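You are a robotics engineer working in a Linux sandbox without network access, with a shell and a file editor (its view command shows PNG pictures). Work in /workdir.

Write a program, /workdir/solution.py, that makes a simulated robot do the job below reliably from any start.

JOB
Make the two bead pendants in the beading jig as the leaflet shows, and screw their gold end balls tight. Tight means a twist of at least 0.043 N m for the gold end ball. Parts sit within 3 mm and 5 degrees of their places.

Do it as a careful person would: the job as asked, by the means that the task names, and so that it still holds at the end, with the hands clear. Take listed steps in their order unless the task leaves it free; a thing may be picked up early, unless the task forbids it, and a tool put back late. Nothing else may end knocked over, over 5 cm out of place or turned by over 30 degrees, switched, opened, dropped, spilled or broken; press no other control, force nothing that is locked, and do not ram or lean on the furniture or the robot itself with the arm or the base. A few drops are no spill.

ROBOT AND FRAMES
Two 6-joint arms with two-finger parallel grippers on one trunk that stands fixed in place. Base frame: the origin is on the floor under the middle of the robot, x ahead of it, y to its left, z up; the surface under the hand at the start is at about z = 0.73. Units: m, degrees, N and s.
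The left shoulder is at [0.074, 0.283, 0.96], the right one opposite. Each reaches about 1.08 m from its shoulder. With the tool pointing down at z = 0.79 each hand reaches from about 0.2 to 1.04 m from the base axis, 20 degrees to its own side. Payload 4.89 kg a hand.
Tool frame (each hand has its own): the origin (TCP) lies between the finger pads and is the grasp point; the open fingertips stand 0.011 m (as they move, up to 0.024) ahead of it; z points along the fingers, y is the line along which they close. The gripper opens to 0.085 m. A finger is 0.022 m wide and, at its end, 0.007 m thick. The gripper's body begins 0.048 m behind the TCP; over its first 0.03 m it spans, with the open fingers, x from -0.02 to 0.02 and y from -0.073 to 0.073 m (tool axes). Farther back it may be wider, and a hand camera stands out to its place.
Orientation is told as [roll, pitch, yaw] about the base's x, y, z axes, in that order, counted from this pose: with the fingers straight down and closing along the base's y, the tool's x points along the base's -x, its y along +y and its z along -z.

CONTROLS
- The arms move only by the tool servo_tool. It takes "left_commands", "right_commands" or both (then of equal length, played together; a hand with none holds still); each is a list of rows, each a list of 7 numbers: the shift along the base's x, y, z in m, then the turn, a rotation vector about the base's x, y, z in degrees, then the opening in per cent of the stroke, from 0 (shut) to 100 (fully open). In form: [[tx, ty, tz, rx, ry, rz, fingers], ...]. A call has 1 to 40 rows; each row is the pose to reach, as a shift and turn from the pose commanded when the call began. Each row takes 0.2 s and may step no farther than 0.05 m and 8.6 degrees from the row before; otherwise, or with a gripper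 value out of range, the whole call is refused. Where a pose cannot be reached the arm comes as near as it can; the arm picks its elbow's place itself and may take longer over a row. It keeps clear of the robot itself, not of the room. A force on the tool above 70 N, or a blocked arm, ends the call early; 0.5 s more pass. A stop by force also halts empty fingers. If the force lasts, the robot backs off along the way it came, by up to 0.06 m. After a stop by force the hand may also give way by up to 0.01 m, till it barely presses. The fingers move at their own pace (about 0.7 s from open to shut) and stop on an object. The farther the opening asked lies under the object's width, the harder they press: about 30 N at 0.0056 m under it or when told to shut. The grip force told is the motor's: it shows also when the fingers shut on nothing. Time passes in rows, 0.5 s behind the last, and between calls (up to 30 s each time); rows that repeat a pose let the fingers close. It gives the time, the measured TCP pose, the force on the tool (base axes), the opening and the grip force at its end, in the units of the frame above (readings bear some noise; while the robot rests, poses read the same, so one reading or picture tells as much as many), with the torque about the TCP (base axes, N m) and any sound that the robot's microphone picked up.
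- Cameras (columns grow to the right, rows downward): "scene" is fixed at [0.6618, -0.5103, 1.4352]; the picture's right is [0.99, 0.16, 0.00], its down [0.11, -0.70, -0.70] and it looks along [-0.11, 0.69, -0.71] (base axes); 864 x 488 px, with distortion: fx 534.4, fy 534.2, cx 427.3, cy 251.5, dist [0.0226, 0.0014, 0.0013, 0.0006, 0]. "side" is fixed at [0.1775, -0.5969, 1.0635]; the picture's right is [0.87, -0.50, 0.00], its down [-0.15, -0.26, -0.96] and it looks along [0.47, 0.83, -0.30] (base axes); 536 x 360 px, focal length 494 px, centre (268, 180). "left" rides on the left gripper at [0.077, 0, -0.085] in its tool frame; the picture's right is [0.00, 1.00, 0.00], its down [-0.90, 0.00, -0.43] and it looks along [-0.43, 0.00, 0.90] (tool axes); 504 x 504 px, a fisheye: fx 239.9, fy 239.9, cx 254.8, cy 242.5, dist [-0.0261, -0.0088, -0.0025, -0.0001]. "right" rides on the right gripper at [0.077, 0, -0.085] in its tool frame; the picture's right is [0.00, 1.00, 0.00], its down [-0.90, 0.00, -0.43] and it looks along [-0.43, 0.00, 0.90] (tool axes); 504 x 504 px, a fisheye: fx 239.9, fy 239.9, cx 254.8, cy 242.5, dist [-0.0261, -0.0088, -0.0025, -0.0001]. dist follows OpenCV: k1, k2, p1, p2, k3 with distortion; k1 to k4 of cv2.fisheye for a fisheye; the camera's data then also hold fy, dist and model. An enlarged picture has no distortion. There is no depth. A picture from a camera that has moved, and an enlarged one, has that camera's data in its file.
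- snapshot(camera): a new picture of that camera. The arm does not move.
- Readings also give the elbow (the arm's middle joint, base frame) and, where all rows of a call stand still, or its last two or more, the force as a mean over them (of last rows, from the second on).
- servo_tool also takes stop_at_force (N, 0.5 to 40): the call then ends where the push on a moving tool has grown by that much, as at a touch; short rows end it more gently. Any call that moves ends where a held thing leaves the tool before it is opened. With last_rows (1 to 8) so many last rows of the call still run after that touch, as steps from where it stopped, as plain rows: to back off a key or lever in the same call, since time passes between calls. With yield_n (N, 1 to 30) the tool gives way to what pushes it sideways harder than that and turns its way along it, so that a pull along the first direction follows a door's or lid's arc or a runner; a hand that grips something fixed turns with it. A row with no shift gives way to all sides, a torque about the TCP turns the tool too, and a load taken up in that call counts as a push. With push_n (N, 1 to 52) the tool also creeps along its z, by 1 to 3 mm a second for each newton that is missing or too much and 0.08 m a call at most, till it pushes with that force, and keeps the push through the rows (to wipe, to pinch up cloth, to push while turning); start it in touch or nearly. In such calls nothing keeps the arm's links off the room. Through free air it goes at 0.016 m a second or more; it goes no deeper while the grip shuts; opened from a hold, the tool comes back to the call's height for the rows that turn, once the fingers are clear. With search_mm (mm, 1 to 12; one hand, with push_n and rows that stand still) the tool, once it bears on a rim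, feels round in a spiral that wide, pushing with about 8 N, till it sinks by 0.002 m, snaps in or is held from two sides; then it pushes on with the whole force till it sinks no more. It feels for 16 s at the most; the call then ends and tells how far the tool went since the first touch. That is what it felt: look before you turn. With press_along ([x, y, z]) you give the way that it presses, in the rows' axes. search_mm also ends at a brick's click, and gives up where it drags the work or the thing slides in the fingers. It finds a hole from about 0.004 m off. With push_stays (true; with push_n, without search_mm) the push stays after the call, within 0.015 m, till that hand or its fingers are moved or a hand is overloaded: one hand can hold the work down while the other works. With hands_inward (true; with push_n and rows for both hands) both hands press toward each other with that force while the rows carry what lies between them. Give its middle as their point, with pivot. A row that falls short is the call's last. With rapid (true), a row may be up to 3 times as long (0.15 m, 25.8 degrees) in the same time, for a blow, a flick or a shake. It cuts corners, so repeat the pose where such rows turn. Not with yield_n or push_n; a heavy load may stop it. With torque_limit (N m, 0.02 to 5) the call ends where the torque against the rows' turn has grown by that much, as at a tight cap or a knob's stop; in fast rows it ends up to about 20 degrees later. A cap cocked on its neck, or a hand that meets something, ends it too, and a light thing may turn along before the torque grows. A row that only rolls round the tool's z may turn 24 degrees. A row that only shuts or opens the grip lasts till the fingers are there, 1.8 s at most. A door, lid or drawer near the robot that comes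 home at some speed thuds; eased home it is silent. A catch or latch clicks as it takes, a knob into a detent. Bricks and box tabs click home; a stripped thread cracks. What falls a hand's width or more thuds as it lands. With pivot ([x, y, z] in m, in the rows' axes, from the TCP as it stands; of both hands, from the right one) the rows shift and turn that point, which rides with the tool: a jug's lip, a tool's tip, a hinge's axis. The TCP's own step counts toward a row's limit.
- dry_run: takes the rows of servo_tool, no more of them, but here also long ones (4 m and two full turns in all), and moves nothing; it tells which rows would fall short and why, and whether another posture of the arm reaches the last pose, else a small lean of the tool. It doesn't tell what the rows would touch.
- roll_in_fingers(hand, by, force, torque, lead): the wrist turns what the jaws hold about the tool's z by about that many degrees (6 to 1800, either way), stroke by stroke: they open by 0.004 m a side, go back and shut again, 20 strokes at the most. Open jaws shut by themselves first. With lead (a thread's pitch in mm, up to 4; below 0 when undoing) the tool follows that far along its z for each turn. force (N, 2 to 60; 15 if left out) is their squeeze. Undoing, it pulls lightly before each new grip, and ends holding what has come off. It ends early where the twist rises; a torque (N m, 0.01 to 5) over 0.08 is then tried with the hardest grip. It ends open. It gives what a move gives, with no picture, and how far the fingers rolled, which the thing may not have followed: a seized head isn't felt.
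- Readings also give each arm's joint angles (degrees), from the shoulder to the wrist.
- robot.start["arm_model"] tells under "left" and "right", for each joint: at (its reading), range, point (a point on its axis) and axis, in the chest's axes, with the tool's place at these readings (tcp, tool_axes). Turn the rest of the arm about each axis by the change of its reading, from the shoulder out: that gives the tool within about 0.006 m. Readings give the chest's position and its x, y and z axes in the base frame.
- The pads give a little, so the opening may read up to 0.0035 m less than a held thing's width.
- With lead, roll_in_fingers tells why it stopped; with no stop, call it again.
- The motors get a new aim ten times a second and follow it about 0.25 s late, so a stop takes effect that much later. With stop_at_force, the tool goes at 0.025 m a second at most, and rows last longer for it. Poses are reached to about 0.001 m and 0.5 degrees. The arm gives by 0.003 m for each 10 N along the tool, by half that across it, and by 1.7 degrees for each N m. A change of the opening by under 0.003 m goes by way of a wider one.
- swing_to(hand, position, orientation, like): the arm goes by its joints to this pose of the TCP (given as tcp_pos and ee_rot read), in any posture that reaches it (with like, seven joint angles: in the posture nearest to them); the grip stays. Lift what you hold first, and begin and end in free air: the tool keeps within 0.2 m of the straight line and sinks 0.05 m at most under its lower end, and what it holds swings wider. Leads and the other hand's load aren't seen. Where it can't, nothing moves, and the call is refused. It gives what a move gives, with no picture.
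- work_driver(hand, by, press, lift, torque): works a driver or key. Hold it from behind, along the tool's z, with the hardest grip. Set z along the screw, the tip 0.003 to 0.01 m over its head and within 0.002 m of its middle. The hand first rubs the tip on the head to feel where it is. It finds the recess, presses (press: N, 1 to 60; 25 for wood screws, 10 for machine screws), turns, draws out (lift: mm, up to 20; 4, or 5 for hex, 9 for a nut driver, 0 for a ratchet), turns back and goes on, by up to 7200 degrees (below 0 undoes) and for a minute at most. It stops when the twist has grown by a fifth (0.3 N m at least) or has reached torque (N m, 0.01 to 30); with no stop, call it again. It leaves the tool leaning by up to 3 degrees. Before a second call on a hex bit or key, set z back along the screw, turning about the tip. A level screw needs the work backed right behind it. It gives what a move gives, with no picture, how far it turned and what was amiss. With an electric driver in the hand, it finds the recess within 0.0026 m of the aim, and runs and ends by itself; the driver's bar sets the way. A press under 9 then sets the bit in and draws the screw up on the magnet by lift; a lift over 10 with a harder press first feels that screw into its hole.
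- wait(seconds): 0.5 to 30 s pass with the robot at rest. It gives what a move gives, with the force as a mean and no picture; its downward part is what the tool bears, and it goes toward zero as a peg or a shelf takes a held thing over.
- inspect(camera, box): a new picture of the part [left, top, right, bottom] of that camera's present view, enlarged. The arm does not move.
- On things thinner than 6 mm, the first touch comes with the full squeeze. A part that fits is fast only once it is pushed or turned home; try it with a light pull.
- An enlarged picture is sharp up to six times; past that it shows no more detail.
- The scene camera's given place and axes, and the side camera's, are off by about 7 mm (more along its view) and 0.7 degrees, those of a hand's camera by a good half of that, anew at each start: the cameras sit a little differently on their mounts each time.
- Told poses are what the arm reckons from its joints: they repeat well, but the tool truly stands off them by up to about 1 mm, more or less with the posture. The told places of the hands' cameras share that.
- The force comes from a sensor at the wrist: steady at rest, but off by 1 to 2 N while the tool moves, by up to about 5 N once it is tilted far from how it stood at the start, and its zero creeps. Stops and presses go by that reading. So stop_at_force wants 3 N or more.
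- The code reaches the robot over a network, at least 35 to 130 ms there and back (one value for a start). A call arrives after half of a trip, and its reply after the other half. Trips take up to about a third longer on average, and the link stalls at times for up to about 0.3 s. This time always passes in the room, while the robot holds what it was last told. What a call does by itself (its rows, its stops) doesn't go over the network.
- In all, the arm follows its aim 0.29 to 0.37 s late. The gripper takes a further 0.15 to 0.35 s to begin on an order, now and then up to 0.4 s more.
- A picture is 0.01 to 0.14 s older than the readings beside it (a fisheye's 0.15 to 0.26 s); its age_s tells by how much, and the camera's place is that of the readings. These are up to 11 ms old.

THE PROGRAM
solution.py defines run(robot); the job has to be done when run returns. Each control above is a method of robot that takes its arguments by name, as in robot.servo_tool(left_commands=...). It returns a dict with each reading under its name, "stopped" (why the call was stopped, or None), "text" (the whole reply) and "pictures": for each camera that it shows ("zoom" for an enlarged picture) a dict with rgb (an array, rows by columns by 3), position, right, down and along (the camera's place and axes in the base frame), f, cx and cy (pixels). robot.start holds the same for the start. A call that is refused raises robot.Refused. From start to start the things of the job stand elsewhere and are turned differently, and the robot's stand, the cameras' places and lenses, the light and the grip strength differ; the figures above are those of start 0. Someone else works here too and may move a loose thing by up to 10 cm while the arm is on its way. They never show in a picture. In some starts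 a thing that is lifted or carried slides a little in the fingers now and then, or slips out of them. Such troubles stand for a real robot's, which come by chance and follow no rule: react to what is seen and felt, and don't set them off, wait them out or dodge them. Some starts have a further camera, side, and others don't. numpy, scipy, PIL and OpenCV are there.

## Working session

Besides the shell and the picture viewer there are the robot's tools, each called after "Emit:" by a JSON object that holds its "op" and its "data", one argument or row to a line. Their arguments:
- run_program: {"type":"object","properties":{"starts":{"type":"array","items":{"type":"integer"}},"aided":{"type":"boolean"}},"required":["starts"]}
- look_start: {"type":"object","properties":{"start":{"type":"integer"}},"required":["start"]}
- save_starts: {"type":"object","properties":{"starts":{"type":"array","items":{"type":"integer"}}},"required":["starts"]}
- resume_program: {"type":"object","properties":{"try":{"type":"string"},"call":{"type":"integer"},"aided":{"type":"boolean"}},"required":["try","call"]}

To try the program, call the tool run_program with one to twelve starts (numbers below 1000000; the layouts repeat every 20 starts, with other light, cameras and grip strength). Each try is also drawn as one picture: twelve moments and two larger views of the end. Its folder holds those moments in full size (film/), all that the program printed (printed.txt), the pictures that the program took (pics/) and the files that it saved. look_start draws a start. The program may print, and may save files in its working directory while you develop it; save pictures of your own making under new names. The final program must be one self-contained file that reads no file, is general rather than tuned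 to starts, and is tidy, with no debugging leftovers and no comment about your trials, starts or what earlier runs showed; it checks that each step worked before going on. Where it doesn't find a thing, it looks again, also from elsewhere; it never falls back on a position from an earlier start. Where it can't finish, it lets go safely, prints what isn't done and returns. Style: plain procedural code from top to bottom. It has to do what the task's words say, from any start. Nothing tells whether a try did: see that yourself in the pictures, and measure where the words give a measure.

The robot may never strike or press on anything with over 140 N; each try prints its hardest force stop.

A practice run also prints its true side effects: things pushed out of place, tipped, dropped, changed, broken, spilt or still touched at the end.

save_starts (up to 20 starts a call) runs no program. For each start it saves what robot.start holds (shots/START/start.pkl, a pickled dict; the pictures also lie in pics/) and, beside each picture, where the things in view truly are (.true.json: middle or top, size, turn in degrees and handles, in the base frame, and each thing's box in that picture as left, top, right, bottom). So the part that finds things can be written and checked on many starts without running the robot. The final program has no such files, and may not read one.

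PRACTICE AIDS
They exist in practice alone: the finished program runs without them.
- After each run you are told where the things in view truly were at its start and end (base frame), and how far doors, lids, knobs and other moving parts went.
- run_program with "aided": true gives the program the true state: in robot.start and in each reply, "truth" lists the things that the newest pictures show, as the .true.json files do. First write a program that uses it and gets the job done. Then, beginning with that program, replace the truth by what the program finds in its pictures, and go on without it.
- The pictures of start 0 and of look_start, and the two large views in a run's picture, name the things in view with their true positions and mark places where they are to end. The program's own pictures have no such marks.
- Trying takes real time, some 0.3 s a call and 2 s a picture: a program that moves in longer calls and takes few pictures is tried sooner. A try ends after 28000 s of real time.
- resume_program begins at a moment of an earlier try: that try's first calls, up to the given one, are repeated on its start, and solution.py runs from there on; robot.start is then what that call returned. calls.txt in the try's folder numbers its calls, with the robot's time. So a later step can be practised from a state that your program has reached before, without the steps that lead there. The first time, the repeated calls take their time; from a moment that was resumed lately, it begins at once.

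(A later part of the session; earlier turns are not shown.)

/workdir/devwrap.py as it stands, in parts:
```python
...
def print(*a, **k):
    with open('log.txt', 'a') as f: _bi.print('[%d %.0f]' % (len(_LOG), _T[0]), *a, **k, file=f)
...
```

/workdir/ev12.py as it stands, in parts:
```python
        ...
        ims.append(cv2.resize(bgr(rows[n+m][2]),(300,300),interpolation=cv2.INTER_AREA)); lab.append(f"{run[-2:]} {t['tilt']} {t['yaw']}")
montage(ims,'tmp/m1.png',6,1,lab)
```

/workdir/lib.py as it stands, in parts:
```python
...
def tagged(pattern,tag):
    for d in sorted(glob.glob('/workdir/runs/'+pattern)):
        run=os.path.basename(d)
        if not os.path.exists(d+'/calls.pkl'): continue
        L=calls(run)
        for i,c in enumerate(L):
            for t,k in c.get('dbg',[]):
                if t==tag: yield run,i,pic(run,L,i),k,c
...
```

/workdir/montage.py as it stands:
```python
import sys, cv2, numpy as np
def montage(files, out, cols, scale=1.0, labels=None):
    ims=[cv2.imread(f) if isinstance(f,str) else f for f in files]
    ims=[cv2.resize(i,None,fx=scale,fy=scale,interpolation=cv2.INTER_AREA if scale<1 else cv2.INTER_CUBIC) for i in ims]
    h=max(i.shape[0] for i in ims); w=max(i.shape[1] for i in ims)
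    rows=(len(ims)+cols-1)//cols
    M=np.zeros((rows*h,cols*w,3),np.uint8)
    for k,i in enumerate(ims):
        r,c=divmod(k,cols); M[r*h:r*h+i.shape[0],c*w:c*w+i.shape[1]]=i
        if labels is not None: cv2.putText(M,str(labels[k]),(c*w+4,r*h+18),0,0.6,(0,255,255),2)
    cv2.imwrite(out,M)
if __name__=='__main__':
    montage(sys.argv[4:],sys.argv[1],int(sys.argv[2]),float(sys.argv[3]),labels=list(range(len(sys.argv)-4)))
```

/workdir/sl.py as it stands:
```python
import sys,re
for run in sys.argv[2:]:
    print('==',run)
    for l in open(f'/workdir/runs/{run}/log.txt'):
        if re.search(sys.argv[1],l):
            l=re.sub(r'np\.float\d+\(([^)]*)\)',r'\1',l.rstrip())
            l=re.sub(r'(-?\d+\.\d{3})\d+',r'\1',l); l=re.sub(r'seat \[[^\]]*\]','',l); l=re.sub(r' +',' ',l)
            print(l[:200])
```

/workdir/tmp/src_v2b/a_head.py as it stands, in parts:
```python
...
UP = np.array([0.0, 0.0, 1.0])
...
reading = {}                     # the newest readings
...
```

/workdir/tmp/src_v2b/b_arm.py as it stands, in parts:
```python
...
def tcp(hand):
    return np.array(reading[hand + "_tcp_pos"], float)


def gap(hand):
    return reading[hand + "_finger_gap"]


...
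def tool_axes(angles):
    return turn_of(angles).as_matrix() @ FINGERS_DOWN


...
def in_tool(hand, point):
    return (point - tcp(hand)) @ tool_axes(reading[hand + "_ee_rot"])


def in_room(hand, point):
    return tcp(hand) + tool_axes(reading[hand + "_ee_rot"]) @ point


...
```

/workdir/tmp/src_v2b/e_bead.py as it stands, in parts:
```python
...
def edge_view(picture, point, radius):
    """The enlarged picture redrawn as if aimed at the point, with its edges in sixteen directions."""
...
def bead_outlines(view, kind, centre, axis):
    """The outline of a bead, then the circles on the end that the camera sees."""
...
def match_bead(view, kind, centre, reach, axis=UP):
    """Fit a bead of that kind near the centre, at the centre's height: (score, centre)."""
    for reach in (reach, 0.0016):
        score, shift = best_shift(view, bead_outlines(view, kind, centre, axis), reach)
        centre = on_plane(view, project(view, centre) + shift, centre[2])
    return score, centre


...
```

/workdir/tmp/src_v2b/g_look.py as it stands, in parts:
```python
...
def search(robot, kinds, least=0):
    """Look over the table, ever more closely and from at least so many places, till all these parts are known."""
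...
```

Emit:
{"op": "run_program", "data": {
  "starts": [75,76,77,78,79,80,81,94,64,65,66,67],
  "aided": true
}}

```text
start 75: the program ran to its end; ended at 701 s after 447 calls; force stops 0; side effects: none; picture: runs/026_start75/film.png
truly, at the start (base frame, m): pendant bar middle [0.822, 0.284, 0.783], turned -116.0 degrees; silver spacer bead middle [0.577, 0.007, 0.735], turned 151.0 degrees; teal barrel bead middle [0.561, 0.302, 0.737], turned 82.0 degrees; cream round bead middle [0.542, 0.049, 0.739], turned 123.0 degrees; teal barrel bead middle [0.618, 0.274, 0.737], turned 113.0 degrees; silver spacer bead middle [0.548, -0.048, 0.735], turned 106.0 degrees; pendant bar middle [0.801, 0.24, 0.783], turned -116.0 degrees; black drum bead middle [0.813, 0.048, 0.736], turned 18.0 degrees; orange round bead middle [0.636, 0.233, 0.738], turned -160.0 degrees; red melon bead middle [0.453, 0.129, 0.739], turned 179.0 degrees; blue barrel bead middle [0.786, -0.025, 0.739], turned 80.0 degrees; gold end ball middle [0.753, 0.365, 0.737], turned 156.0 degrees; gold end ball middle [0.653, -0.011, 0.737], turned -52.0 degrees; green round bead middle [0.713, -0.099, 0.738], turned -90.0 degrees; copper sheet middle [0.668, -0.283, 0.747], turned -90.0 degrees; plate rest middle [0.718, -0.283, 0.738], turned -90.0 degrees
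truly, at the end (base frame, m): pendant bar middle [0.738, 0.132, 0.79], turned -94.0 degrees; silver spacer bead middle [0.738, 0.132, 0.824], turned 154.0 degrees; teal barrel bead middle [0.738, 0.133, 0.78], turned 78.0 degrees; cream round bead middle [0.738, 0.132, 0.796], turned 118.0 degrees; teal barrel bead middle [0.737, 0.133, 0.812], turned 108.0 degrees; silver spacer bead middle [0.739, 0.133, 0.768], turned 111.0 degrees; pendant bar middle [0.738, 0.06, 0.79], turned -94.0 degrees; black drum bead middle [0.738, 0.061, 0.769], turned -7.0 degrees; orange round bead middle [0.738, 0.061, 0.784], turned -134.0 degrees; red melon bead middle [0.738, 0.06, 0.801], turned 174.0 degrees; blue barrel bead middle [0.738, 0.06, 0.82], turned 75.0 degrees; gold end ball middle [0.738, 0.132, 0.837], turned 153.0 degrees; gold end ball middle [0.738, 0.06, 0.837], turned -56.0 degrees; brass thumb nut middle [0.643, -0.463, 0.738], turned -90.0 degrees; copper sheet middle [0.668, -0.283, 0.747], turned -90.0 degrees; purple barrel bead middle [0.643, 0.168, 0.737], turned -90.0 degrees

start 76: the program ran to its end; ended at 721 s after 451 calls; force stops 0; side effects: none; picture: runs/026_start76/film.png
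truly, at the start (base frame, m): pendant bar middle [0.612, 0.276, 0.783], turned -84.0 degrees; silver spacer bead middle [0.783, -0.189, 0.735], turned -50.0 degrees; teal barrel bead middle [0.687, 0.264, 0.737], turned 5.0 degrees; cream round bead middle [0.519, -0.043, 0.739], turned 10.0 degrees; teal barrel bead middle [0.443, 0.026, 0.737], turned 18.0 degrees; silver spacer bead middle [0.52, -0.131, 0.735], turned 12.0 degrees; pendant bar middle [0.617, 0.228, 0.783], turned -84.0 degrees; black drum bead middle [0.567, 0.026, 0.736], turned 37.0 degrees; orange round bead middle [0.508, 0.13, 0.738], turned 91.0 degrees; red melon bead middle [0.684, 0.218, 0.739], turned 157.0 degrees; blue barrel bead middle [0.661, -0.047, 0.739], turned 56.0 degrees; gold end ball middle [0.591, -0.032, 0.737], turned -98.0 degrees; gold end ball middle [0.534, 0.066, 0.737], turned 145.0 degrees; green round bead middle [0.613, -0.099, 0.738], turned -90.0 degrees; guide plate middle [0.668, -0.283, 0.751], turned -90.0 degrees; pendant leaflet middle [0.882, 0.096, 0.863], turned -90.0 degrees
truly, at the end (base frame, m): pendant bar middle [0.638, 0.06, 0.79], turned -94.0 degrees; silver spacer bead middle [0.638, 0.132, 0.768], turned -55.0 degrees; teal barrel bead middle [0.638, 0.132, 0.78], turned -49.0 degrees; cream round bead middle [0.638, 0.132, 0.796], turned 6.0 degrees; teal barrel bead middle [0.638, 0.132, 0.812], turned 16.0 degrees; silver spacer bead middle [0.638, 0.132, 0.824], turned 8.0 degrees; pendant bar middle [0.638, 0.132, 0.79], turned -94.0 degrees; black drum bead middle [0.638, 0.06, 0.769], turned 33.0 degrees; orange round bead middle [0.638, 0.061, 0.784], turned 87.0 degrees; red melon bead middle [0.638, 0.06, 0.801], turned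 153.0 degrees; blue barrel bead middle [0.638, 0.06, 0.82], turned 52.0 degrees; gold end ball middle [0.638, 0.06, 0.837], turned -97.0 degrees; gold end ball middle [0.638, 0.132, 0.837], turned 142.0 degrees; brass thumb nut middle [0.543, -0.463, 0.738], turned -90.0 degrees; copper sheet middle [0.568, -0.283, 0.747], turned -90.0 degrees; findings block middle [0.614, 0.252, 0.741], turned -84.0 degrees

start 77: the program ran to its end; ended at 675 s after 421 calls; force stops 0; side effects: none; picture: runs/026_start77/film.png
truly, at the start (base frame, m): pendant bar middle [0.732, 0.299, 0.783], turned -95.0 degrees; silver spacer bead middle [0.587, -0.058, 0.735], turned -35.0 degrees; teal barrel bead middle [0.596, 0.301, 0.737], turned -154.0 degrees; cream round bead middle [0.581, 0.059, 0.739], turned -142.0 degrees; teal barrel bead middle [0.493, 0.258, 0.737], turned 158.0 degrees; silver spacer bead middle [0.488, -0.008, 0.735], turned -43.0 degrees; pendant bar middle [0.728, 0.251, 0.783], turned -95.0 degrees; black drum bead middle [0.7, 0.019, 0.736], turned -7.0 degrees; orange round bead middle [0.599, 0.356, 0.738], turned 128.0 degrees; red melon bead middle [0.672, 0.376, 0.739], turned 173.0 degrees; blue barrel bead middle [0.644, 0.061, 0.739], turned -148.0 degrees; gold end ball middle [0.552, 0.329, 0.737], turned -54.0 degrees; gold end ball middle [0.713, 0.091, 0.737], turned 31.0 degrees; green round bead middle [0.613, 0.001, 0.738], turned -90.0 degrees; copper sheet middle [0.568, -0.183, 0.747], turned -90.0 degrees; guide plate middle [0.668, -0.183, 0.751], turned -90.0 degrees
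truly, at the end (base frame, m): pendant bar middle [0.638, 0.232, 0.79], turned -94.0 degrees; silver spacer bead middle [0.638, 0.232, 0.824], turned -37.0 degrees; teal barrel bead middle [0.638, 0.232, 0.812], turned -127.0 degrees; cream round bead middle [0.638, 0.232, 0.796], turned -146.0 degrees; teal barrel bead middle [0.638, 0.232, 0.78], turned 154.0 degrees; silver spacer bead middle [0.638, 0.232, 0.768], turned -47.0 degrees; pendant bar middle [0.638, 0.16, 0.79], turned -94.0 degrees; black drum bead middle [0.637, 0.16, 0.769], turned -13.0 degrees; orange round bead middle [0.638, 0.16, 0.784], turned 123.0 degrees; red melon bead middle [0.638, 0.16, 0.801], turned 169.0 degrees; blue barrel bead middle [0.638, 0.16, 0.82], turned -154.0 degrees; gold end ball middle [0.638, 0.16, 0.837], turned -53.0 degrees; gold end ball middle [0.638, 0.232, 0.837], turned 30.0 degrees; brass thumb nut middle [0.543, -0.363, 0.738], turned -90.0 degrees; purple barrel bead middle [0.543, 0.268, 0.737], turned -90.0 degrees; sixteen millimetre punch middle [0.604, -0.559, 0.765], turned -90.0 degrees

start 78: the program ran to its end; ended at 724 s after 449 calls; force stops 0; side effects: none; picture: runs/026_start78/film.png
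truly, at the start (base frame, m): pendant bar middle [0.782, 0.316, 0.783], turned -95.0 degrees; silver spacer bead middle [0.59, 0.024, 0.735], turned -68.0 degrees; teal barrel bead middle [0.516, 0.189, 0.737], turned 116.0 degrees; cream round bead middle [0.66, -0.08, 0.739], turned -144.0 degrees; teal barrel bead middle [0.671, 0.31, 0.737], turned 157.0 degrees; silver spacer bead middle [0.786, 0.089, 0.735], turned 35.0 degrees; pendant bar middle [0.778, 0.268, 0.783], turned -95.0 degrees; black drum bead middle [0.601, -0.155, 0.736], turned 103.0 degrees; orange round bead middle [0.713, 0.367, 0.738], turned 64.0 degrees; red melon bead middle [0.583, 0.374, 0.739], turned 155.0 degrees; blue barrel bead middle [0.815, -0.1, 0.739], turned -5.0 degrees; gold end ball middle [0.721, 0.438, 0.737], turned -2.0 degrees; gold end ball middle [0.643, 0.021, 0.737], turned 154.0 degrees; green round bead middle [0.713, -0.099, 0.738], turned -90.0 degrees; copper sheet middle [0.668, -0.283, 0.747], turned -90.0 degrees; plate rest middle [0.718, -0.283, 0.738], turned -90.0 degrees
truly, at the end (base frame, m): pendant bar middle [0.738, 0.133, 0.79], turned -94.0 degrees; silver spacer bead middle [0.738, 0.133, 0.768], turned -72.0 degrees; teal barrel bead middle [0.738, 0.133, 0.78], turned 110.0 degrees; cream round bead middle [0.738, 0.133, 0.796], turned -149.0 degrees; teal barrel bead middle [0.738, 0.133, 0.812], turned 168.0 degrees; silver spacer bead middle [0.738, 0.133, 0.824], turned 31.0 degrees; pendant bar middle [0.738, 0.061, 0.79], turned -94.0 degrees; black drum bead middle [0.738, 0.061, 0.769], turned 101.0 degrees; orange round bead middle [0.738, 0.06, 0.784], turned 64.0 degrees; red melon bead middle [0.738, 0.061, 0.801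], turned 152.0 degrees; blue barrel bead middle [0.738, 0.061, 0.82], turned -10.0 degrees; gold end ball middle [0.738, 0.133, 0.837], turned -7.0 degrees; gold end ball middle [0.738, 0.061, 0.837], turned 152.0 degrees; brass thumb nut middle [0.643, -0.463, 0.738], turned -90.0 degrees; copper sheet middle [0.668, -0.283, 0.747], turned -90.0 degrees; purple barrel bead middle [0.643, 0.168, 0.737], turned -90.0 degrees

start 79: the program ran to its end; ended at 842 s after 520 calls; force stops 0; side effects: none; picture: runs/026_start79/film.png
truly, at the start (base frame, m): pendant bar middle [0.739, 0.272, 0.783], turned -92.0 degrees; silver spacer bead middle [0.538, -0.131, 0.735], turned -69.0 degrees; teal barrel bead middle [0.805, 0.289, 0.737], turned 43.0 degrees; cream round bead middle [0.813, 0.194, 0.739], turned 171.0 degrees; teal barrel bead middle [0.566, 0.182, 0.737], turned -129.0 degrees; silver spacer bead middle [0.51, -0.094, 0.735], turned 54.0 degrees; pendant bar middle [0.738, 0.224, 0.783], turned -92.0 degrees; black drum bead middle [0.837, -0.038, 0.736], turned 157.0 degrees; orange round bead middle [0.623, 0.09, 0.738], turned 162.0 degrees; red melon bead middle [0.621, 0.33, 0.739], turned 110.0 degrees; blue barrel bead middle [0.817, -0.143, 0.739], turned -121.0 degrees; gold end ball middle [0.673, 0.248, 0.737], turned 76.0 degrees; gold end ball middle [0.585, 0.068, 0.737], turned -18.0 degrees; green round bead middle [0.713, -0.099, 0.738], turned -90.0 degrees; purple barrel bead middle [0.643, 0.168, 0.737], turned -90.0 degrees; copper sheet middle [0.668, -0.283, 0.747], turned -90.0 degrees
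truly, at the end (base frame, m): pendant bar middle [0.738, 0.132, 0.79], turned -94.0 degrees; silver spacer bead middle [0.739, 0.132, 0.768], turned -72.0 degrees; teal barrel bead middle [0.738, 0.132, 0.812], turned 39.0 degrees; cream round bead middle [0.738, 0.132, 0.796], turned 166.0 degrees; teal barrel bead middle [0.738, 0.132, 0.78], turned -112.0 degrees; silver spacer bead middle [0.738, 0.132, 0.824], turned 50.0 degrees; pendant bar middle [0.738, 0.06, 0.79], turned -94.0 degrees; black drum bead middle [0.738, 0.06, 0.769], turned 153.0 degrees; orange round bead middle [0.738, 0.06, 0.784], turned 157.0 degrees; red melon bead middle [0.738, 0.06, 0.801], turned 107.0 degrees; blue barrel bead middle [0.738, 0.06, 0.82], turned -124.0 degrees; gold end ball middle [0.738, 0.132, 0.837], turned 70.0 degrees; gold end ball middle [0.738, 0.06, 0.837], turned -24.0 degrees; brass thumb nut middle [0.643, -0.463, 0.738], turned -90.0 degrees; copper sheet middle [0.668, -0.283, 0.747], turned -90.0 degrees; purple barrel bead middle [0.643, 0.168, 0.737], turned -90.0 degrees

start 80: the program ran to its end; ended at 660 s after 437 calls; force stops 0; side effects: none; picture: runs/026_start80/film.png
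truly, at the start (base frame, m): pendant bar middle [0.568, 0.293, 0.783], turned -68.0 degrees; silver spacer bead middle [0.476, -0.187, 0.735], turned -58.0 degrees; teal barrel bead middle [0.503, 0.104, 0.737], turned -83.0 degrees; cream round bead middle [0.685, -0.174, 0.739], turned -122.0 degrees; teal barrel bead middle [0.741, -0.01, 0.737], turned 67.0 degrees; silver spacer bead middle [0.525, -0.136, 0.735], turned -70.0 degrees; pendant bar middle [0.586, 0.248, 0.783], turned -68.0 degrees; black drum bead middle [0.549, -0.068, 0.736], turned -148.0 degrees; orange round bead middle [0.707, 0.177, 0.738], turned -69.0 degrees; red melon bead middle [0.66, 0.317, 0.739], turned 92.0 degrees; blue barrel bead middle [0.67, -0.044, 0.739], turned 106.0 degrees; gold end ball middle [0.549, 0.119, 0.737], turned -76.0 degrees; gold end ball middle [0.453, -0.105, 0.737], turned 60.0 degrees; green round bead middle [0.613, -0.098, 0.738], turned -90.0 degrees; guide plate middle [0.668, -0.283, 0.751], turned -90.0 degrees; plate rest middle [0.618, -0.283, 0.738], turned -90.0 degrees
truly, at the end (base frame, m): pendant bar middle [0.638, 0.061, 0.79], turned -94.0 degrees; silver spacer bead middle [0.639, 0.133, 0.768], turned -63.0 degrees; teal barrel bead middle [0.638, 0.133, 0.78], turned -87.0 degrees; cream round bead middle [0.638, 0.133, 0.796], turned -125.0 degrees; teal barrel bead middle [0.638, 0.133, 0.812], turned 63.0 degrees; silver spacer bead middle [0.638, 0.133, 0.824], turned -70.0 degrees; pendant bar middle [0.638, 0.133, 0.79], turned -94.0 degrees; black drum bead middle [0.638, 0.061, 0.769], turned -153.0 degrees; orange round bead middle [0.638, 0.061, 0.784], turned -73.0 degrees; red melon bead middle [0.638, 0.061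, 0.801], turned 100.0 degrees; blue barrel bead middle [0.638, 0.06, 0.82], turned 103.0 degrees; gold end ball middle [0.638, 0.133, 0.837], turned -76.0 degrees; gold end ball middle [0.638, 0.061, 0.837], turned 57.0 degrees; brass thumb nut middle [0.543, -0.462, 0.738], turned -90.0 degrees; findings block middle [0.577, 0.27, 0.741], turned -68.0 degrees; copper sheet middle [0.568, -0.283, 0.747], turned -90.0 degrees

start 81: the program ran to its end; ended at 771 s after 506 calls; force stops 0; side effects: none; picture: runs/026_start81/film.png
truly, at the start (base frame, m): pendant bar middle [0.684, 0.339, 0.783], turned -103.0 degrees; silver spacer bead middle [0.555, 0.05, 0.735], turned 33.0 degrees; teal barrel bead middle [0.631, 0.219, 0.737], turned 61.0 degrees; cream round bead middle [0.538, -0.03, 0.739], turned -143.0 degrees; teal barrel bead middle [0.403, 0.234, 0.737], turned -13.0 degrees; silver spacer bead middle [0.506, 0.059, 0.735], turned -74.0 degrees; pendant bar middle [0.673, 0.292, 0.783], turned -103.0 degrees; black drum bead middle [0.567, -0.179, 0.736], turned -130.0 degrees; orange round bead middle [0.513, 0.016, 0.738], turned 10.0 degrees; red melon bead middle [0.479, -0.038, 0.739], turned -165.0 degrees; blue barrel bead middle [0.639, -0.158, 0.739], turned -127.0 degrees; gold end ball middle [0.614, -0.037, 0.737], turned -92.0 degrees; gold end ball middle [0.592, 0.153, 0.737], turned -88.0 degrees; bead pattern card middle [0.838, 0.482, 0.856], turned -99.0 degrees; findings block middle [0.678, 0.315, 0.741], turned -103.0 degrees; green round bead middle [0.613, -0.099, 0.738], turned -90.0 degrees
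truly, at the end (base frame, m): pendant bar middle [0.638, 0.133, 0.79], turned -94.0 degrees; silver spacer bead middle [0.638, 0.133, 0.824], turned 28.0 degrees; teal barrel bead middle [0.638, 0.132, 0.78], turned 87.0 degrees; cream round bead middle [0.638, 0.132, 0.796], turned -147.0 degrees; teal barrel bead middle [0.638, 0.133, 0.812], turned -18.0 degrees; silver spacer bead middle [0.639, 0.132, 0.768], turned -27.0 degrees; pendant bar middle [0.638, 0.06, 0.79], turned -94.0 degrees; black drum bead middle [0.637, 0.06, 0.769], turned -116.0 degrees; orange round bead middle [0.638, 0.06, 0.784], turned 18.0 degrees; red melon bead middle [0.637, 0.06, 0.801], turned -151.0 degrees; blue barrel bead middle [0.637, 0.06, 0.82], turned -131.0 degrees; gold end ball middle [0.638, 0.133, 0.837], turned -96.0 degrees; gold end ball middle [0.638, 0.06, 0.837], turned -94.0 degrees; brass thumb nut middle [0.543, -0.463, 0.738], turned -90.0 degrees; copper sheet middle [0.568, -0.283, 0.747], turned -90.0 degrees; purple barrel bead middle [0.543, 0.168, 0.737], turned -90.0 degrees

start 94: the program ran to its end; ended at 778 s after 464 calls; force stops 0; side effects: none; picture: runs/026_start94/film.png
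truly, at the start (base frame, m): pendant bar middle [0.81, 0.28, 0.783], turned -104.0 degrees; silver spacer bead middle [0.843, -0.03, 0.735], turned 88.0 degrees; teal barrel bead middle [0.778, 0.427, 0.737], turned -170.0 degrees; cream round bead middle [0.658, -0.057, 0.739], turned 83.0 degrees; teal barrel bead middle [0.634, 0.12, 0.737], turned -19.0 degrees; silver spacer bead middle [0.799, -0.082, 0.735], turned 142.0 degrees; pendant bar middle [0.799, 0.233, 0.783], turned -104.0 degrees; black drum bead middle [0.833, -0.193, 0.736], turned -87.0 degrees; orange round bead middle [0.671, 0.275, 0.738], turned -83.0 degrees; red melon bead middle [0.593, 0.333, 0.739], turned 122.0 degrees; blue barrel bead middle [0.837, 0.083, 0.739], turned 130.0 degrees; gold end ball middle [0.662, 0.203, 0.737], turned -36.0 degrees; gold end ball middle [0.684, -0.146, 0.737], turned 37.0 degrees; purple barrel bead middle [0.643, 0.168, 0.737], turned -90.0 degrees; green round bead middle [0.713, -0.099, 0.738], turned -90.0 degrees; copper sheet middle [0.668, -0.283, 0.747], turned -90.0 degrees
truly, at the end (base frame, m): pendant bar middle [0.738, 0.06, 0.79], turned -94.0 degrees; silver spacer bead middle [0.738, 0.133, 0.824], turned 84.0 degrees; teal barrel bead middle [0.738, 0.132, 0.812], turned -169.0 degrees; cream round bead middle [0.738, 0.133, 0.796], turned 79.0 degrees; teal barrel bead middle [0.738, 0.133, 0.78], turned -26.0 degrees; silver spacer bead middle [0.738, 0.133, 0.768], turned 138.0 degrees; pendant bar middle [0.738, 0.132, 0.79], turned -94.0 degrees; black drum bead middle [0.738, 0.061, 0.769], turned -66.0 degrees; orange round bead middle [0.739, 0.06, 0.784], turned -87.0 degrees; red melon bead middle [0.738,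 0.06, 0.801], turned 117.0 degrees; blue barrel bead middle [0.739, 0.06, 0.82], turned 86.0 degrees; gold end ball middle [0.738, 0.06, 0.837], turned -70.0 degrees; gold end ball middle [0.738, 0.132, 0.837], turned 32.0 degrees; brass thumb nut middle [0.643, -0.463, 0.738], turned -90.0 degrees; copper sheet middle [0.668, -0.283, 0.747], turned -90.0 degrees; purple barrel bead middle [0.643, 0.168, 0.737], turned -90.0 degrees

start 64: the program ran to its end; ended at 752 s after 478 calls; force stops 0; side effects: none; picture: runs/026_start64/film.png
truly, at the start (base frame, m): pendant bar middle [0.686, 0.28, 0.783], turned -104.0 degrees; silver spacer bead middle [0.691, -0.133, 0.735], turned 105.0 degrees; teal barrel bead middle [0.509, 0.262, 0.737], turned -111.0 degrees; cream round bead middle [0.727, 0.008, 0.739], turned -117.0 degrees; teal barrel bead middle [0.633, 0.39, 0.737], turned -64.0 degrees; silver spacer bead middle [0.713, 0.059, 0.735], turned 8.0 degrees; pendant bar middle [0.674, 0.234, 0.783], turned -104.0 degrees; black drum bead middle [0.585, -0.172, 0.736], turned 162.0 degrees; orange round bead middle [0.449, 0.208, 0.738], turned -2.0 degrees; red melon bead middle [0.707, 0.173, 0.739], turned -91.0 degrees; blue barrel bead middle [0.547, 0.208, 0.739], turned 16.0 degrees; gold end ball middle [0.521, 0.339, 0.737], turned 110.0 degrees; gold end ball middle [0.675, -0.03, 0.737], turned -131.0 degrees; green round bead middle [0.613, -0.098, 0.738], turned -90.0 degrees; guide plate middle [0.668, -0.283, 0.751], turned -90.0 degrees; copper sheet middle [0.568, -0.283, 0.747], turned -90.0 degrees
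truly, at the end (base frame, m): pendant bar middle [0.638, 0.133, 0.79], turned -94.0 degrees; silver spacer bead middle [0.639, 0.133, 0.768], turned 109.0 degrees; teal barrel bead middle [0.638, 0.133, 0.812], turned -116.0 degrees; cream round bead middle [0.638, 0.133, 0.796], turned -115.0 degrees; teal barrel bead middle [0.637, 0.132, 0.78], turned -69.0 degrees; silver spacer bead middle [0.638, 0.133, 0.824], turned -26.0 degrees; pendant bar middle [0.638, 0.06, 0.79], turned -94.0 degrees; black drum bead middle [0.638, 0.06, 0.769], turned 152.0 degrees; orange round bead middle [0.638, 0.06, 0.784], turned -33.0 degrees; red melon bead middle [0.638, 0.061, 0.801], turned -75.0 degrees; blue barrel bead middle [0.637, 0.061, 0.82], turned -40.0 degrees; gold end ball middle [0.638, 0.133, 0.837], turned 114.0 degrees; gold end ball middle [0.638, 0.06, 0.837], turned -133.0 degrees; brass thumb nut middle [0.543, -0.462, 0.738], turned -90.0 degrees; copper sheet middle [0.568, -0.283, 0.747], turned -90.0 degrees; purple barrel bead middle [0.543, 0.169, 0.737], turned -90.0 degrees

start 65: the program ran to its end; ended at 737 s after 452 calls; force stops 0; side effects: none; picture: runs/026_start65/film.png
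truly, at the start (base frame, m): pendant bar middle [0.573, 0.404, 0.783], turned -98.0 degrees; silver spacer bead middle [0.68, 0.045, 0.735], turned 80.0 degrees; teal barrel bead middle [0.687, 0.417, 0.737], turned -41.0 degrees; cream round bead middle [0.736, 0.191, 0.739], turned -19.0 degrees; teal barrel bead middle [0.463, 0.417, 0.737], turned -141.0 degrees; silver spacer bead middle [0.757, -0.038, 0.735], turned -1.0 degrees; pendant bar middle [0.566, 0.356, 0.783], turned -98.0 degrees; black drum bead middle [0.656, -0.038, 0.736], turned -60.0 degrees; orange round bead middle [0.5, 0.139, 0.738], turned -41.0 degrees; red melon bead middle [0.462, 0.301, 0.739], turned 19.0 degrees; blue barrel bead middle [0.722, 0.063, 0.739], turned -23.0 degrees; gold end ball middle [0.559, 0.137, 0.737], turned -156.0 degrees; gold end ball middle [0.462, 0.168, 0.737], turned -101.0 degrees; green round bead middle [0.613, 0.001, 0.738], turned -90.0 degrees; bead pattern card middle [0.727, 0.569, 0.856], turned -87.0 degrees; copper sheet middle [0.568, -0.183, 0.747], turned -90.0 degrees
truly, at the end (base frame, m): pendant bar middle [0.638, 0.232, 0.79], turned -94.0 degrees; silver spacer bead middle [0.639, 0.232, 0.824], turned 76.0 degrees; teal barrel bead middle [0.638, 0.232, 0.812], turned -45.0 degrees; cream round bead middle [0.638, 0.232, 0.796], turned -71.0 degrees; teal barrel bead middle [0.638, 0.232, 0.78], turned -146.0 degrees; silver spacer bead middle [0.638, 0.232, 0.768], turned -4.0 degrees; pendant bar middle [0.638, 0.16, 0.79], turned -94.0 degrees; black drum bead middle [0.638, 0.16, 0.769], turned -74.0 degrees; orange round bead middle [0.638, 0.16, 0.784], turned -45.0 degrees; red melon bead middle [0.638, 0.16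, 0.801], turned 19.0 degrees; blue barrel bead middle [0.638, 0.16, 0.82], turned -27.0 degrees; gold end ball middle [0.638, 0.232, 0.837], turned -160.0 degrees; gold end ball middle [0.638, 0.16, 0.837], turned -106.0 degrees; findings block middle [0.569, 0.38, 0.741], turned -98.0 degrees; brass thumb nut middle [0.543, -0.363, 0.738], turned -90.0 degrees; purple barrel bead middle [0.543, 0.268, 0.737], turned -90.0 degrees

start 66: the program ran to its end; ended at 696 s after 426 calls; force stops 0; side effects: none; picture: runs/026_start66/film.png
truly, at the start (base frame, m): pendant bar middle [0.635, 0.299, 0.783], turned -96.0 degrees; silver spacer bead middle [0.573, -0.08, 0.735], turned -166.0 degrees; teal barrel bead middle [0.613, 0.353, 0.737], turned -35.0 degrees; cream round bead middle [0.485, -0.039, 0.739], turned 162.0 degrees; teal barrel bead middle [0.491, 0.275, 0.737], turned 27.0 degrees; silver spacer bead middle [0.484, -0.145, 0.735], turned -78.0 degrees; pendant bar middle [0.63, 0.252, 0.783], turned -96.0 degrees; black drum bead middle [0.384, -0.055, 0.736], turned -34.0 degrees; orange round bead middle [0.518, 0.223, 0.738], turned -143.0 degrees; red melon bead middle [0.618, 0.412, 0.739], turned 70.0 degrees; blue barrel bead middle [0.542, -0.148, 0.739], turned 105.0 degrees; gold end ball middle [0.563, 0.102, 0.737], turned -136.0 degrees; gold end ball middle [0.682, -0.051, 0.737], turned -112.0 degrees; green round bead middle [0.613, -0.099, 0.738], turned -90.0 degrees; guide plate middle [0.668, -0.283, 0.751], turned -90.0 degrees; bead pattern card middle [0.828, 0.444, 0.856], turned -53.0 degrees
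truly, at the end (base frame, m): pendant bar middle [0.638, 0.132, 0.79], turned -94.0 degrees; silver spacer bead middle [0.638, 0.132, 0.824], turned -169.0 degrees; teal barrel bead middle [0.638, 0.132, 0.78], turned 20.0 degrees; cream round bead middle [0.638, 0.132, 0.796], turned 155.0 degrees; teal barrel bead middle [0.638, 0.132, 0.812], turned 20.0 degrees; silver spacer bead middle [0.638, 0.132, 0.768], turned -81.0 degrees; pendant bar middle [0.638, 0.06, 0.79], turned -94.0 degrees; black drum bead middle [0.638, 0.06, 0.769], turned -37.0 degrees; orange round bead middle [0.638, 0.061, 0.784], turned -147.0 degrees; red melon bead middle [0.638, 0.061, 0.801], turned 65.0 degrees; blue barrel bead middle [0.638, 0.061, 0.82], turned 103.0 degrees; gold end ball middle [0.638, 0.132, 0.837], turned -140.0 degrees; gold end ball middle [0.638, 0.06, 0.837], turned -112.0 degrees; brass thumb nut middle [0.543, -0.463, 0.738], turned -90.0 degrees; copper sheet middle [0.568, -0.283, 0.747], turned -90.0 degrees; findings block middle [0.632, 0.276, 0.741], turned -96.0 degrees

start 67: the program ran to its end; ended at 679 s after 430 calls; force stops 0; side effects: none; picture: runs/026_start67/film.png
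truly, at the start (base frame, m): pendant bar middle [0.609, 0.322, 0.783], turned -53.0 degrees; silver spacer bead middle [0.53, 0.037, 0.735], turned 94.0 degrees; teal barrel bead middle [0.558, 0.216, 0.737], turned 93.0 degrees; cream round bead middle [0.581, -0.038, 0.739], turned -165.0 degrees; teal barrel bead middle [0.524, 0.12, 0.737], turned 84.0 degrees; silver spacer bead middle [0.427, 0.021, 0.735], turned -119.0 degrees; pendant bar middle [0.638, 0.283, 0.783], turned -53.0 degrees; black drum bead middle [0.451, -0.11, 0.736], turned -62.0 degrees; orange round bead middle [0.627, 0.216, 0.738], turned -156.0 degrees; red melon bead middle [0.715, 0.026, 0.739], turned -160.0 degrees; blue barrel bead middle [0.742, -0.175, 0.739], turned 21.0 degrees; gold end ball middle [0.577, 0.037, 0.737], turned -77.0 degrees; gold end ball middle [0.568, 0.107, 0.737], turned -14.0 degrees; findings block middle [0.624, 0.302, 0.741], turned -53.0 degrees; guide plate middle [0.668, -0.283, 0.751], turned -90.0 degrees; purple barrel bead middle [0.543, 0.168, 0.737], turned -90.0 degrees
truly, at the end (base frame, m): pendant bar middle [0.638, 0.132, 0.79], turned -94.0 degrees; silver spacer bead middle [0.638, 0.132, 0.768], turned 91.0 degrees; teal barrel bead middle [0.638, 0.132, 0.812], turned 89.0 degrees; cream round bead middle [0.638, 0.132, 0.796], turned -169.0 degrees; teal barrel bead middle [0.639, 0.132, 0.78], turned 80.0 degrees; silver spacer bead middle [0.638, 0.132, 0.824], turned -116.0 degrees; pendant bar middle [0.638, 0.06, 0.79], turned -94.0 degrees; black drum bead middle [0.638, 0.06, 0.769], turned -68.0 degrees; orange round bead middle [0.638, 0.061, 0.784], turned 157.0 degrees; red melon bead middle [0.638, 0.061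, 0.801], turned -175.0 degrees; blue barrel bead middle [0.638, 0.06, 0.82], turned 17.0 degrees; gold end ball middle [0.638, 0.132, 0.837], turned -58.0 degrees; gold end ball middle [0.638, 0.06, 0.837], turned 0.0 degrees; brass thumb nut middle [0.543, -0.463, 0.738], turned -90.0 degrees; findings block middle [0.624, 0.302, 0.741], turned -53.0 degrees; copper sheet middle [0.568, -0.283, 0.747], turned -90.0 degrees
```

```bash
cd /workdir && cat > odd.sh <<'EOF'
#!/bin/bash
# unusual events of the given runs
cd /workdir; python3 sl.py 'RESET|Stopped|Both|NOT THERE|BLOCKED|EMPTY|LOW LOOK|Traceback|Error|in place.*False|SLID|LOST|MISSED|NO TOUCH|BALL GONE|NO JIG|heard|study' $(cd runs; ls -d $1) | grep -v 'heard: \(tick\|click\)' | cut -c1-${2:-150}
EOF
chmod +x odd.sh; ./odd.sh '026_*'
```

```text
== 026_start64
[131 162] SLID silver [-0.003 0.000 0.020]
[142 184] study silver [ 0.691 -0.132 0.735 ] 0 0 0.61 [True, True, True] TRUE silver [0.692, -0.133, 0.735] tilt 0 yaw 113.0
[477 748] Both pendants are made and their end balls are tight.
== 026_start65
[205 275] LOW LOOK FAILED False None
[451 732] Both pendants are made and their end balls are tight.
== 026_start66
[425 691] Both pendants are made and their end balls are tight.
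== 026_start67
[429 675] Both pendants are made and their end balls are tight.
== 026_start75
[446 696] Both pendants are made and their end balls are tight.
== 026_start76
[450 717] Both pendants are made and their end balls are tight.
== 026_start77
[420 670] Both pendants are made and their end balls are tight.
== 026_start78
[225 299] EMPTY 0.0
[295 394] RESET gold [0.721 0.439 0.737 ] 0 0 0.96 [-4.111 90. ] [-4.111 90. ] [0. 0. 0.018] [0.558 0.296 0.738] room 0.075 0.101 TRUE gold e [0.721, 
[448 720] Both pendants are made and their end balls are tight.
== 026_start79
[109 137] SLID silver [-0.002 -0.000 0.020]
[120 159] study silver [ 0.537 -0.132 0.735 ] 0 0 0.8 [True, True, True] TRUE silver [0.538, -0.132, 0.735] tilt 0 yaw -68.0
[131 176] SLID silver [-0.002 -0.000 0.020]
[132 181] * left [0.537, -0.132, 0.816] 0.0 [-0.3, -0.3, 0.2] heard: thud | stopped in row 14 (left hand): the held thing left the tool; the commanded
[142 198] study silver [ 0.536 -0.133 0.735 ] 0 0 0.8 [True, True, True] TRUE silver [0.537, -0.132, 0.735] tilt 0 yaw -68.0
[153 216] SLID silver [0.001 0. 0.021]
[164 238] study silver [ 0.536 -0.133 0.735 ] 0 0 0.79 [True, True, True] TRUE silver [0.537, -0.133, 0.735] tilt 0 yaw -68.0
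[345 495] SLID silver [0.001 0. 0.020]
[356 517] study silver [ 0.509 -0.094 0.735 ] 0 0 0.79 [True, True, True] TRUE silver [0.51, -0.094, 0.735] tilt 0 yaw 54.0
[519 838] Both pendants are made and their end balls are tight.
== 026_start80
[436 656] Both pendants are made and their end balls are tight.
== 026_start81
[108 134] SLID silver [ 0.001 -0.000 0.021]
[119 156] study silver [0.506 0.057 0.735 ] 0 0 0.75 [True, True, True] TRUE silver [0.506, 0.058, 0.735] tilt 0 yaw -73.0
[229 303] LOW LOOK FAILED False None
[391 562] RESET gold [0.593 0.152 0.737 ] 0 0 0.94 [ 0 10] [ 0 10] [-0.006 0. 0.018] [0.458 0.156 0.738] room 0.003 0.064 TRUE gold e [0.592, 0.153, 0
[505 767] Both pendants are made and their end balls are tight.
== 026_start94
[140 187] RESET teal [0.777 0.426 0.737 ] 0 0 0.72 [-1.267 90. ] [-1.267 90. ] [0. 0. 0.018] [0.556 0.256 0.738] room 0.098 0.045 TRUE teal b [0.778, 
[163 233] SLID teal [-0.002 0.000 0.019]
[174 255] study teal [0.632 0.119 0.737 ] 0 0 0.74 [True, True, True] TRUE teal b [0.634, 0.12, 0.737] tilt 0 yaw -22.0
[463 773] Both pendants are made and their end balls are tight.
```

```bash
cd /workdir && for r in 026_start64 026_start79 026_start81 026_start94; do echo $r; grep -B5 'SLID' runs/$r/log.txt | grep -E 'in hand|SLID|MISSED' | sed -E 's/([0-9]\.[0-9]{2})[0-9]+/\1/g; s/ +/ /g' | cut -c1-150; done; python3 - <<'EOF'
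import re,glob,numpy as np
for pat in ('016','022','026'):
    D={}
    for f in sorted(glob.glob('/workdir/runs/%s*/log.txt'%pat)):
        for l in open(f):
            m=re.search(r'in hand (\w+) ([\d.]+) \[([^\]]*)\] seat \[([^\]]*)\] gap ([\d.]+) TRUE (.{6}) \[([^\]]*)\]',l)
            if m:
                d=np.array(m[3].split(),float); s=np.array(m[4].split(),float); t=np.array(m[7].split(),float)
                D.setdefault(m[1],[]).append([float(m[2]),d[0],d[1],t[0]-s[0],t[2]-s[2]])
    print(pat)
    for k,v in D.items():
        v=np.array(v); print('  ',k,len(v),'score min/med %.2f %.2f'%(v[:,0].min(),np.median(v[:,0])),'dx pct',np.round(np.percentile(v[:,1],[0,10,50,90,100]),1))
EOF
```

```text
026_start64
[128 157] in hand silver 0.47 [-0.25 0.00 0.00] seat [ 0.24 -0. 20.50] gap 0.01 TRUE silver [ 0.3 0. 20.5] tilt 0 yaw 111.0
[131 162] in hand silver 0.44 [-3.82 0.24 0.00] seat [ 0.24 -0. 20.50] gap 0.01 TRUE silver [-0.2 -0.2 18.5] tilt 0 yaw 112.0
[131 162] SLID silver [-0.00 0.00 0.02]
026_start79
[106 131] in hand silver 0.5 [-0.50 -0.40 0.00 ] seat [-0.01 -0. 20.90] gap 0.01 TRUE silver [-1.7 0.7 20.9] tilt 0 yaw -69.0
[109 137] in hand silver 0.4 [-2.81 -0.21 0.00] seat [-0.01 -0. 20.90] gap 0.01 TRUE silver [-1.6 0.5 20.6] tilt 0 yaw -69.0
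[109 137] SLID silver [-0.00 -0.00 0.02]
[128 171] in hand silver 0.48 [-1.00 -0.20 -0.00] seat [ 0.34 0. 20.90] gap 0.01 TRUE silver [-1. 0.2 20.9] tilt 0 yaw -68.0
[131 176] in hand silver 0.4 [-3.07 -0.41 0.01] seat [ 0.34 0. 20.90] gap 0.01 TRUE silver [-1. 0.5 21. ] tilt 0 yaw -69.0
[131 176] SLID silver [-0.00 -0.00 0.02]
[150 211] in hand silver 0.51 [ 0.25 -0.19 0.00] seat [ 0.28 -0. 21.40] gap 0.01 TRUE silver [-0.5 0.5 21.4] tilt 0 yaw -68.0
[153 216] in hand silver 0.41 [1.49 0.00 0.00] seat [ 0.28 -0. 21.40] gap 0.01 TRUE silver [-0.8 1.2 21.5] tilt 0 yaw -69.0
[153 216] SLID silver [0.00 0. 0.02]
[342 490] in hand silver 0.55 [ 0.00 -0.2 -0.00] seat [ 0.04 -0. 20.7 ] gap 0.01 TRUE silver [-1. 0.5 20.7] tilt 0 yaw 54.0
[345 495] in hand silver 0.41 [1.50 0.00 0. ] seat [ 0.04 -0. 20.7 ] gap 0.01 TRUE silver [-1.2 0.2 20.2] tilt 0 yaw 53.0
[345 495] SLID silver [0.00 0. 0.02]
026_start81
[105 130] in hand silver 0.49 [-0.24 0.20 0.00] seat [ 0.15 0. 21.39] gap 0.01 TRUE silver [ 1.1 -0.1 21.4] tilt 0 yaw -73.0
[108 134] in hand silver 0.39 [ 1.47 -0.22 -0.00] seat [ 0.15 0. 21.39] gap 0.01 TRUE silver [ 0.7 0.3 21.4] tilt 0 yaw -23.0
[108 134] SLID silver [ 0.00 -0.00 0.02]
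026_start94
[160 229] in hand teal 0.64 [-0.75 -0.20 0.00] seat [-0.41 -0. 19.50] gap 0.01 TRUE teal b [-2.3 0.3 19.5] tilt 1 yaw -21.0
[163 233] in hand teal 0.69 [-2.52 0.18 -0.00 ] seat [-0.41 -0. 19.50] gap 0.01 TRUE teal b [-2.4 0.5 17.4] tilt 0 yaw -23.0
[163 233] SLID teal [-0.00 0.00 0.01]
016
   bar 72 score min/med 0.49 0.68 dx pct [-0.7 -0.4  0.   0.5  0.9]
   silver 49 score min/med 0.21 0.48 dx pct [-2.1 -1.  -0.3  0.   2.8]
   black 24 score min/med 0.56 0.67 dx pct [-0.7 -0.7 -0.2  0.   0.3]
   teal 48 score min/med 0.49 0.64 dx pct [-1.  -0.5 -0.2  0.3  0.8]
   orange 24 score min/med 0.53 0.66 dx pct [-2.  -0.3 -0.   0.   0.5]
   cream 28 score min/med 0.51 0.68 dx pct [-3.1 -1.1  0.   0.5  0.5]
   red 24 score min/med 0.54 0.62 dx pct [-1.5 -0.   0.3  0.5  0.5]
   blue 24 score min/med 0.59 0.64 dx pct [-0.5 -0.5 -0.2  0.4  0.8]
   gold 48 score min/med 0.50 0.64 dx pct [-0.5 -0.2  0.2  0.6  1.2]
022
   bar 24 score min/med 0.53 0.68 dx pct [-0.7 -0.5 -0.1  0.   0. ]
   silver 16 score min/med 0.40 0.51 dx pct [-1.  -0.8 -0.5 -0.2  0. ]
   black 8 score min/med 0.55 0.68 dx pct [-0.7 -0.7 -0.5  0.   0. ]
   teal 16 score min/med 0.53 0.63 dx pct [-0.7 -0.5 -0.3 -0.   0. ]
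   orange 8 score min/med 0.59 0.65 dx pct [-0.5 -0.5 -0.2  0.1  0.3]
   cream 8 score min/med 0.63 0.69 dx pct [-0.2 -0.2  0.   0.   0. ]
   red 8 score min/med 0.57 0.64 dx pct [-0.2 -0.2  0.3  0.5  0.5]
   blue 8 score min/med 0.60 0.67 dx pct [-0.8 -0.7 -0.5  0.3  0.3]
   gold 16 score min/med 0.72 0.80 dx pct [-0.8 -0.5 -0.3  0.   0.3]
026
   bar 77 score min/med 0.49 0.64 dx pct [-0.7 -0.5 -0.2  0.4  0.5]
   silver 60 score min/med 0.36 0.45 dx pct [-3.8 -0.7 -0.2  1.2  1.5]
   black 24 score min/med 0.49 0.64 dx pct [-1.  -0.8 -0.2  0.2  0.2]
   teal 50 score min/med 0.54 0.65 dx pct [-2.5 -0.7 -0.2  0.2  0.5]
   orange 24 score min/med 0.57 0.68 dx pct [-1.  -0.9 -0.3  0.3  0.3]
   cream 24 score min/med 0.59 0.65 dx pct [-0.5 -0.3  0.   0.5  0.5]
   red 24 score min/med 0.62 0.68 dx pct [-0.8 -0.5 -0.3  0.   0. ]
   blue 24 score min/med 0.57 0.61 dx pct [-1.  -0.8 -0.2  0.   0. ]
   gold 48 score min/med 0.67 0.78 dx pct [-1.  -0.8 -0.3  0.2  0.5]
```

```bash
cd /workdir && cat > ev13.py <<'EOF'
from lib import *
rows=[]
for pat in ('016_*','022_*','026_*','024_*'):
    for run,i,p,k,c in tagged(pat,'held'):
        hand=c['kw']['camera']; reading.update(c['reading'])
        point=in_room(hand,k['seat'])
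        T=[t for t in c['reply'].get('truth') or [] if t['name'][-4:] in('bead','ball',' bar')]
        if not T or gap(hand)<0.002: continue
        t=min(T,key=lambda t:np.linalg.norm(t['centre']-point))
        if k['kind']=='bar': continue
        rows.append(dict(run=run,i=i,p=p,kind=k['kind'],seat=k['seat'],point=point,axes=tool_axes(reading[hand+'_ee_rot']),true=in_tool(hand,np.array(t['centre'])),z=tcp(hand)[2]))
pickle.dump(rows,open('tmp/held.pkl','wb')); print(len(rows))
ims=[];lab=[]
for r in rows:
    if r['kind']=='silver' and r['run'] in('026_start79','026_start81','026_start64') and r['z']>0.8:
        v=edge_view(r['p'],r['point'],0.013)
        s,cc=match_bead(v,'silver',r['point'],0.006)
        im=cv2.resize(np.uint8(v['rgb'])[...,::-1],None,fx=2,fy=2,interpolation=cv2.INTER_CUBIC)
        ims.append(im.copy()); lab.append(f"{r['run'][-2:]} {r['i']}")
        for line in bead_outlines(v,'silver',cc,UP):
            for u in line: cv2.circle(im,tuple(np.int32(u*2+1)),1,(0,255,0),-1)
        ims.append(im); lab.append(f"s{s:.2f} {((cc-r['point'])@r['axes'])[0]*1000:.1f}")
montage(ims[:24],'tmp/m1.png',6,1,lab)
EOF
python3 ev13.py
```

```text
755
```

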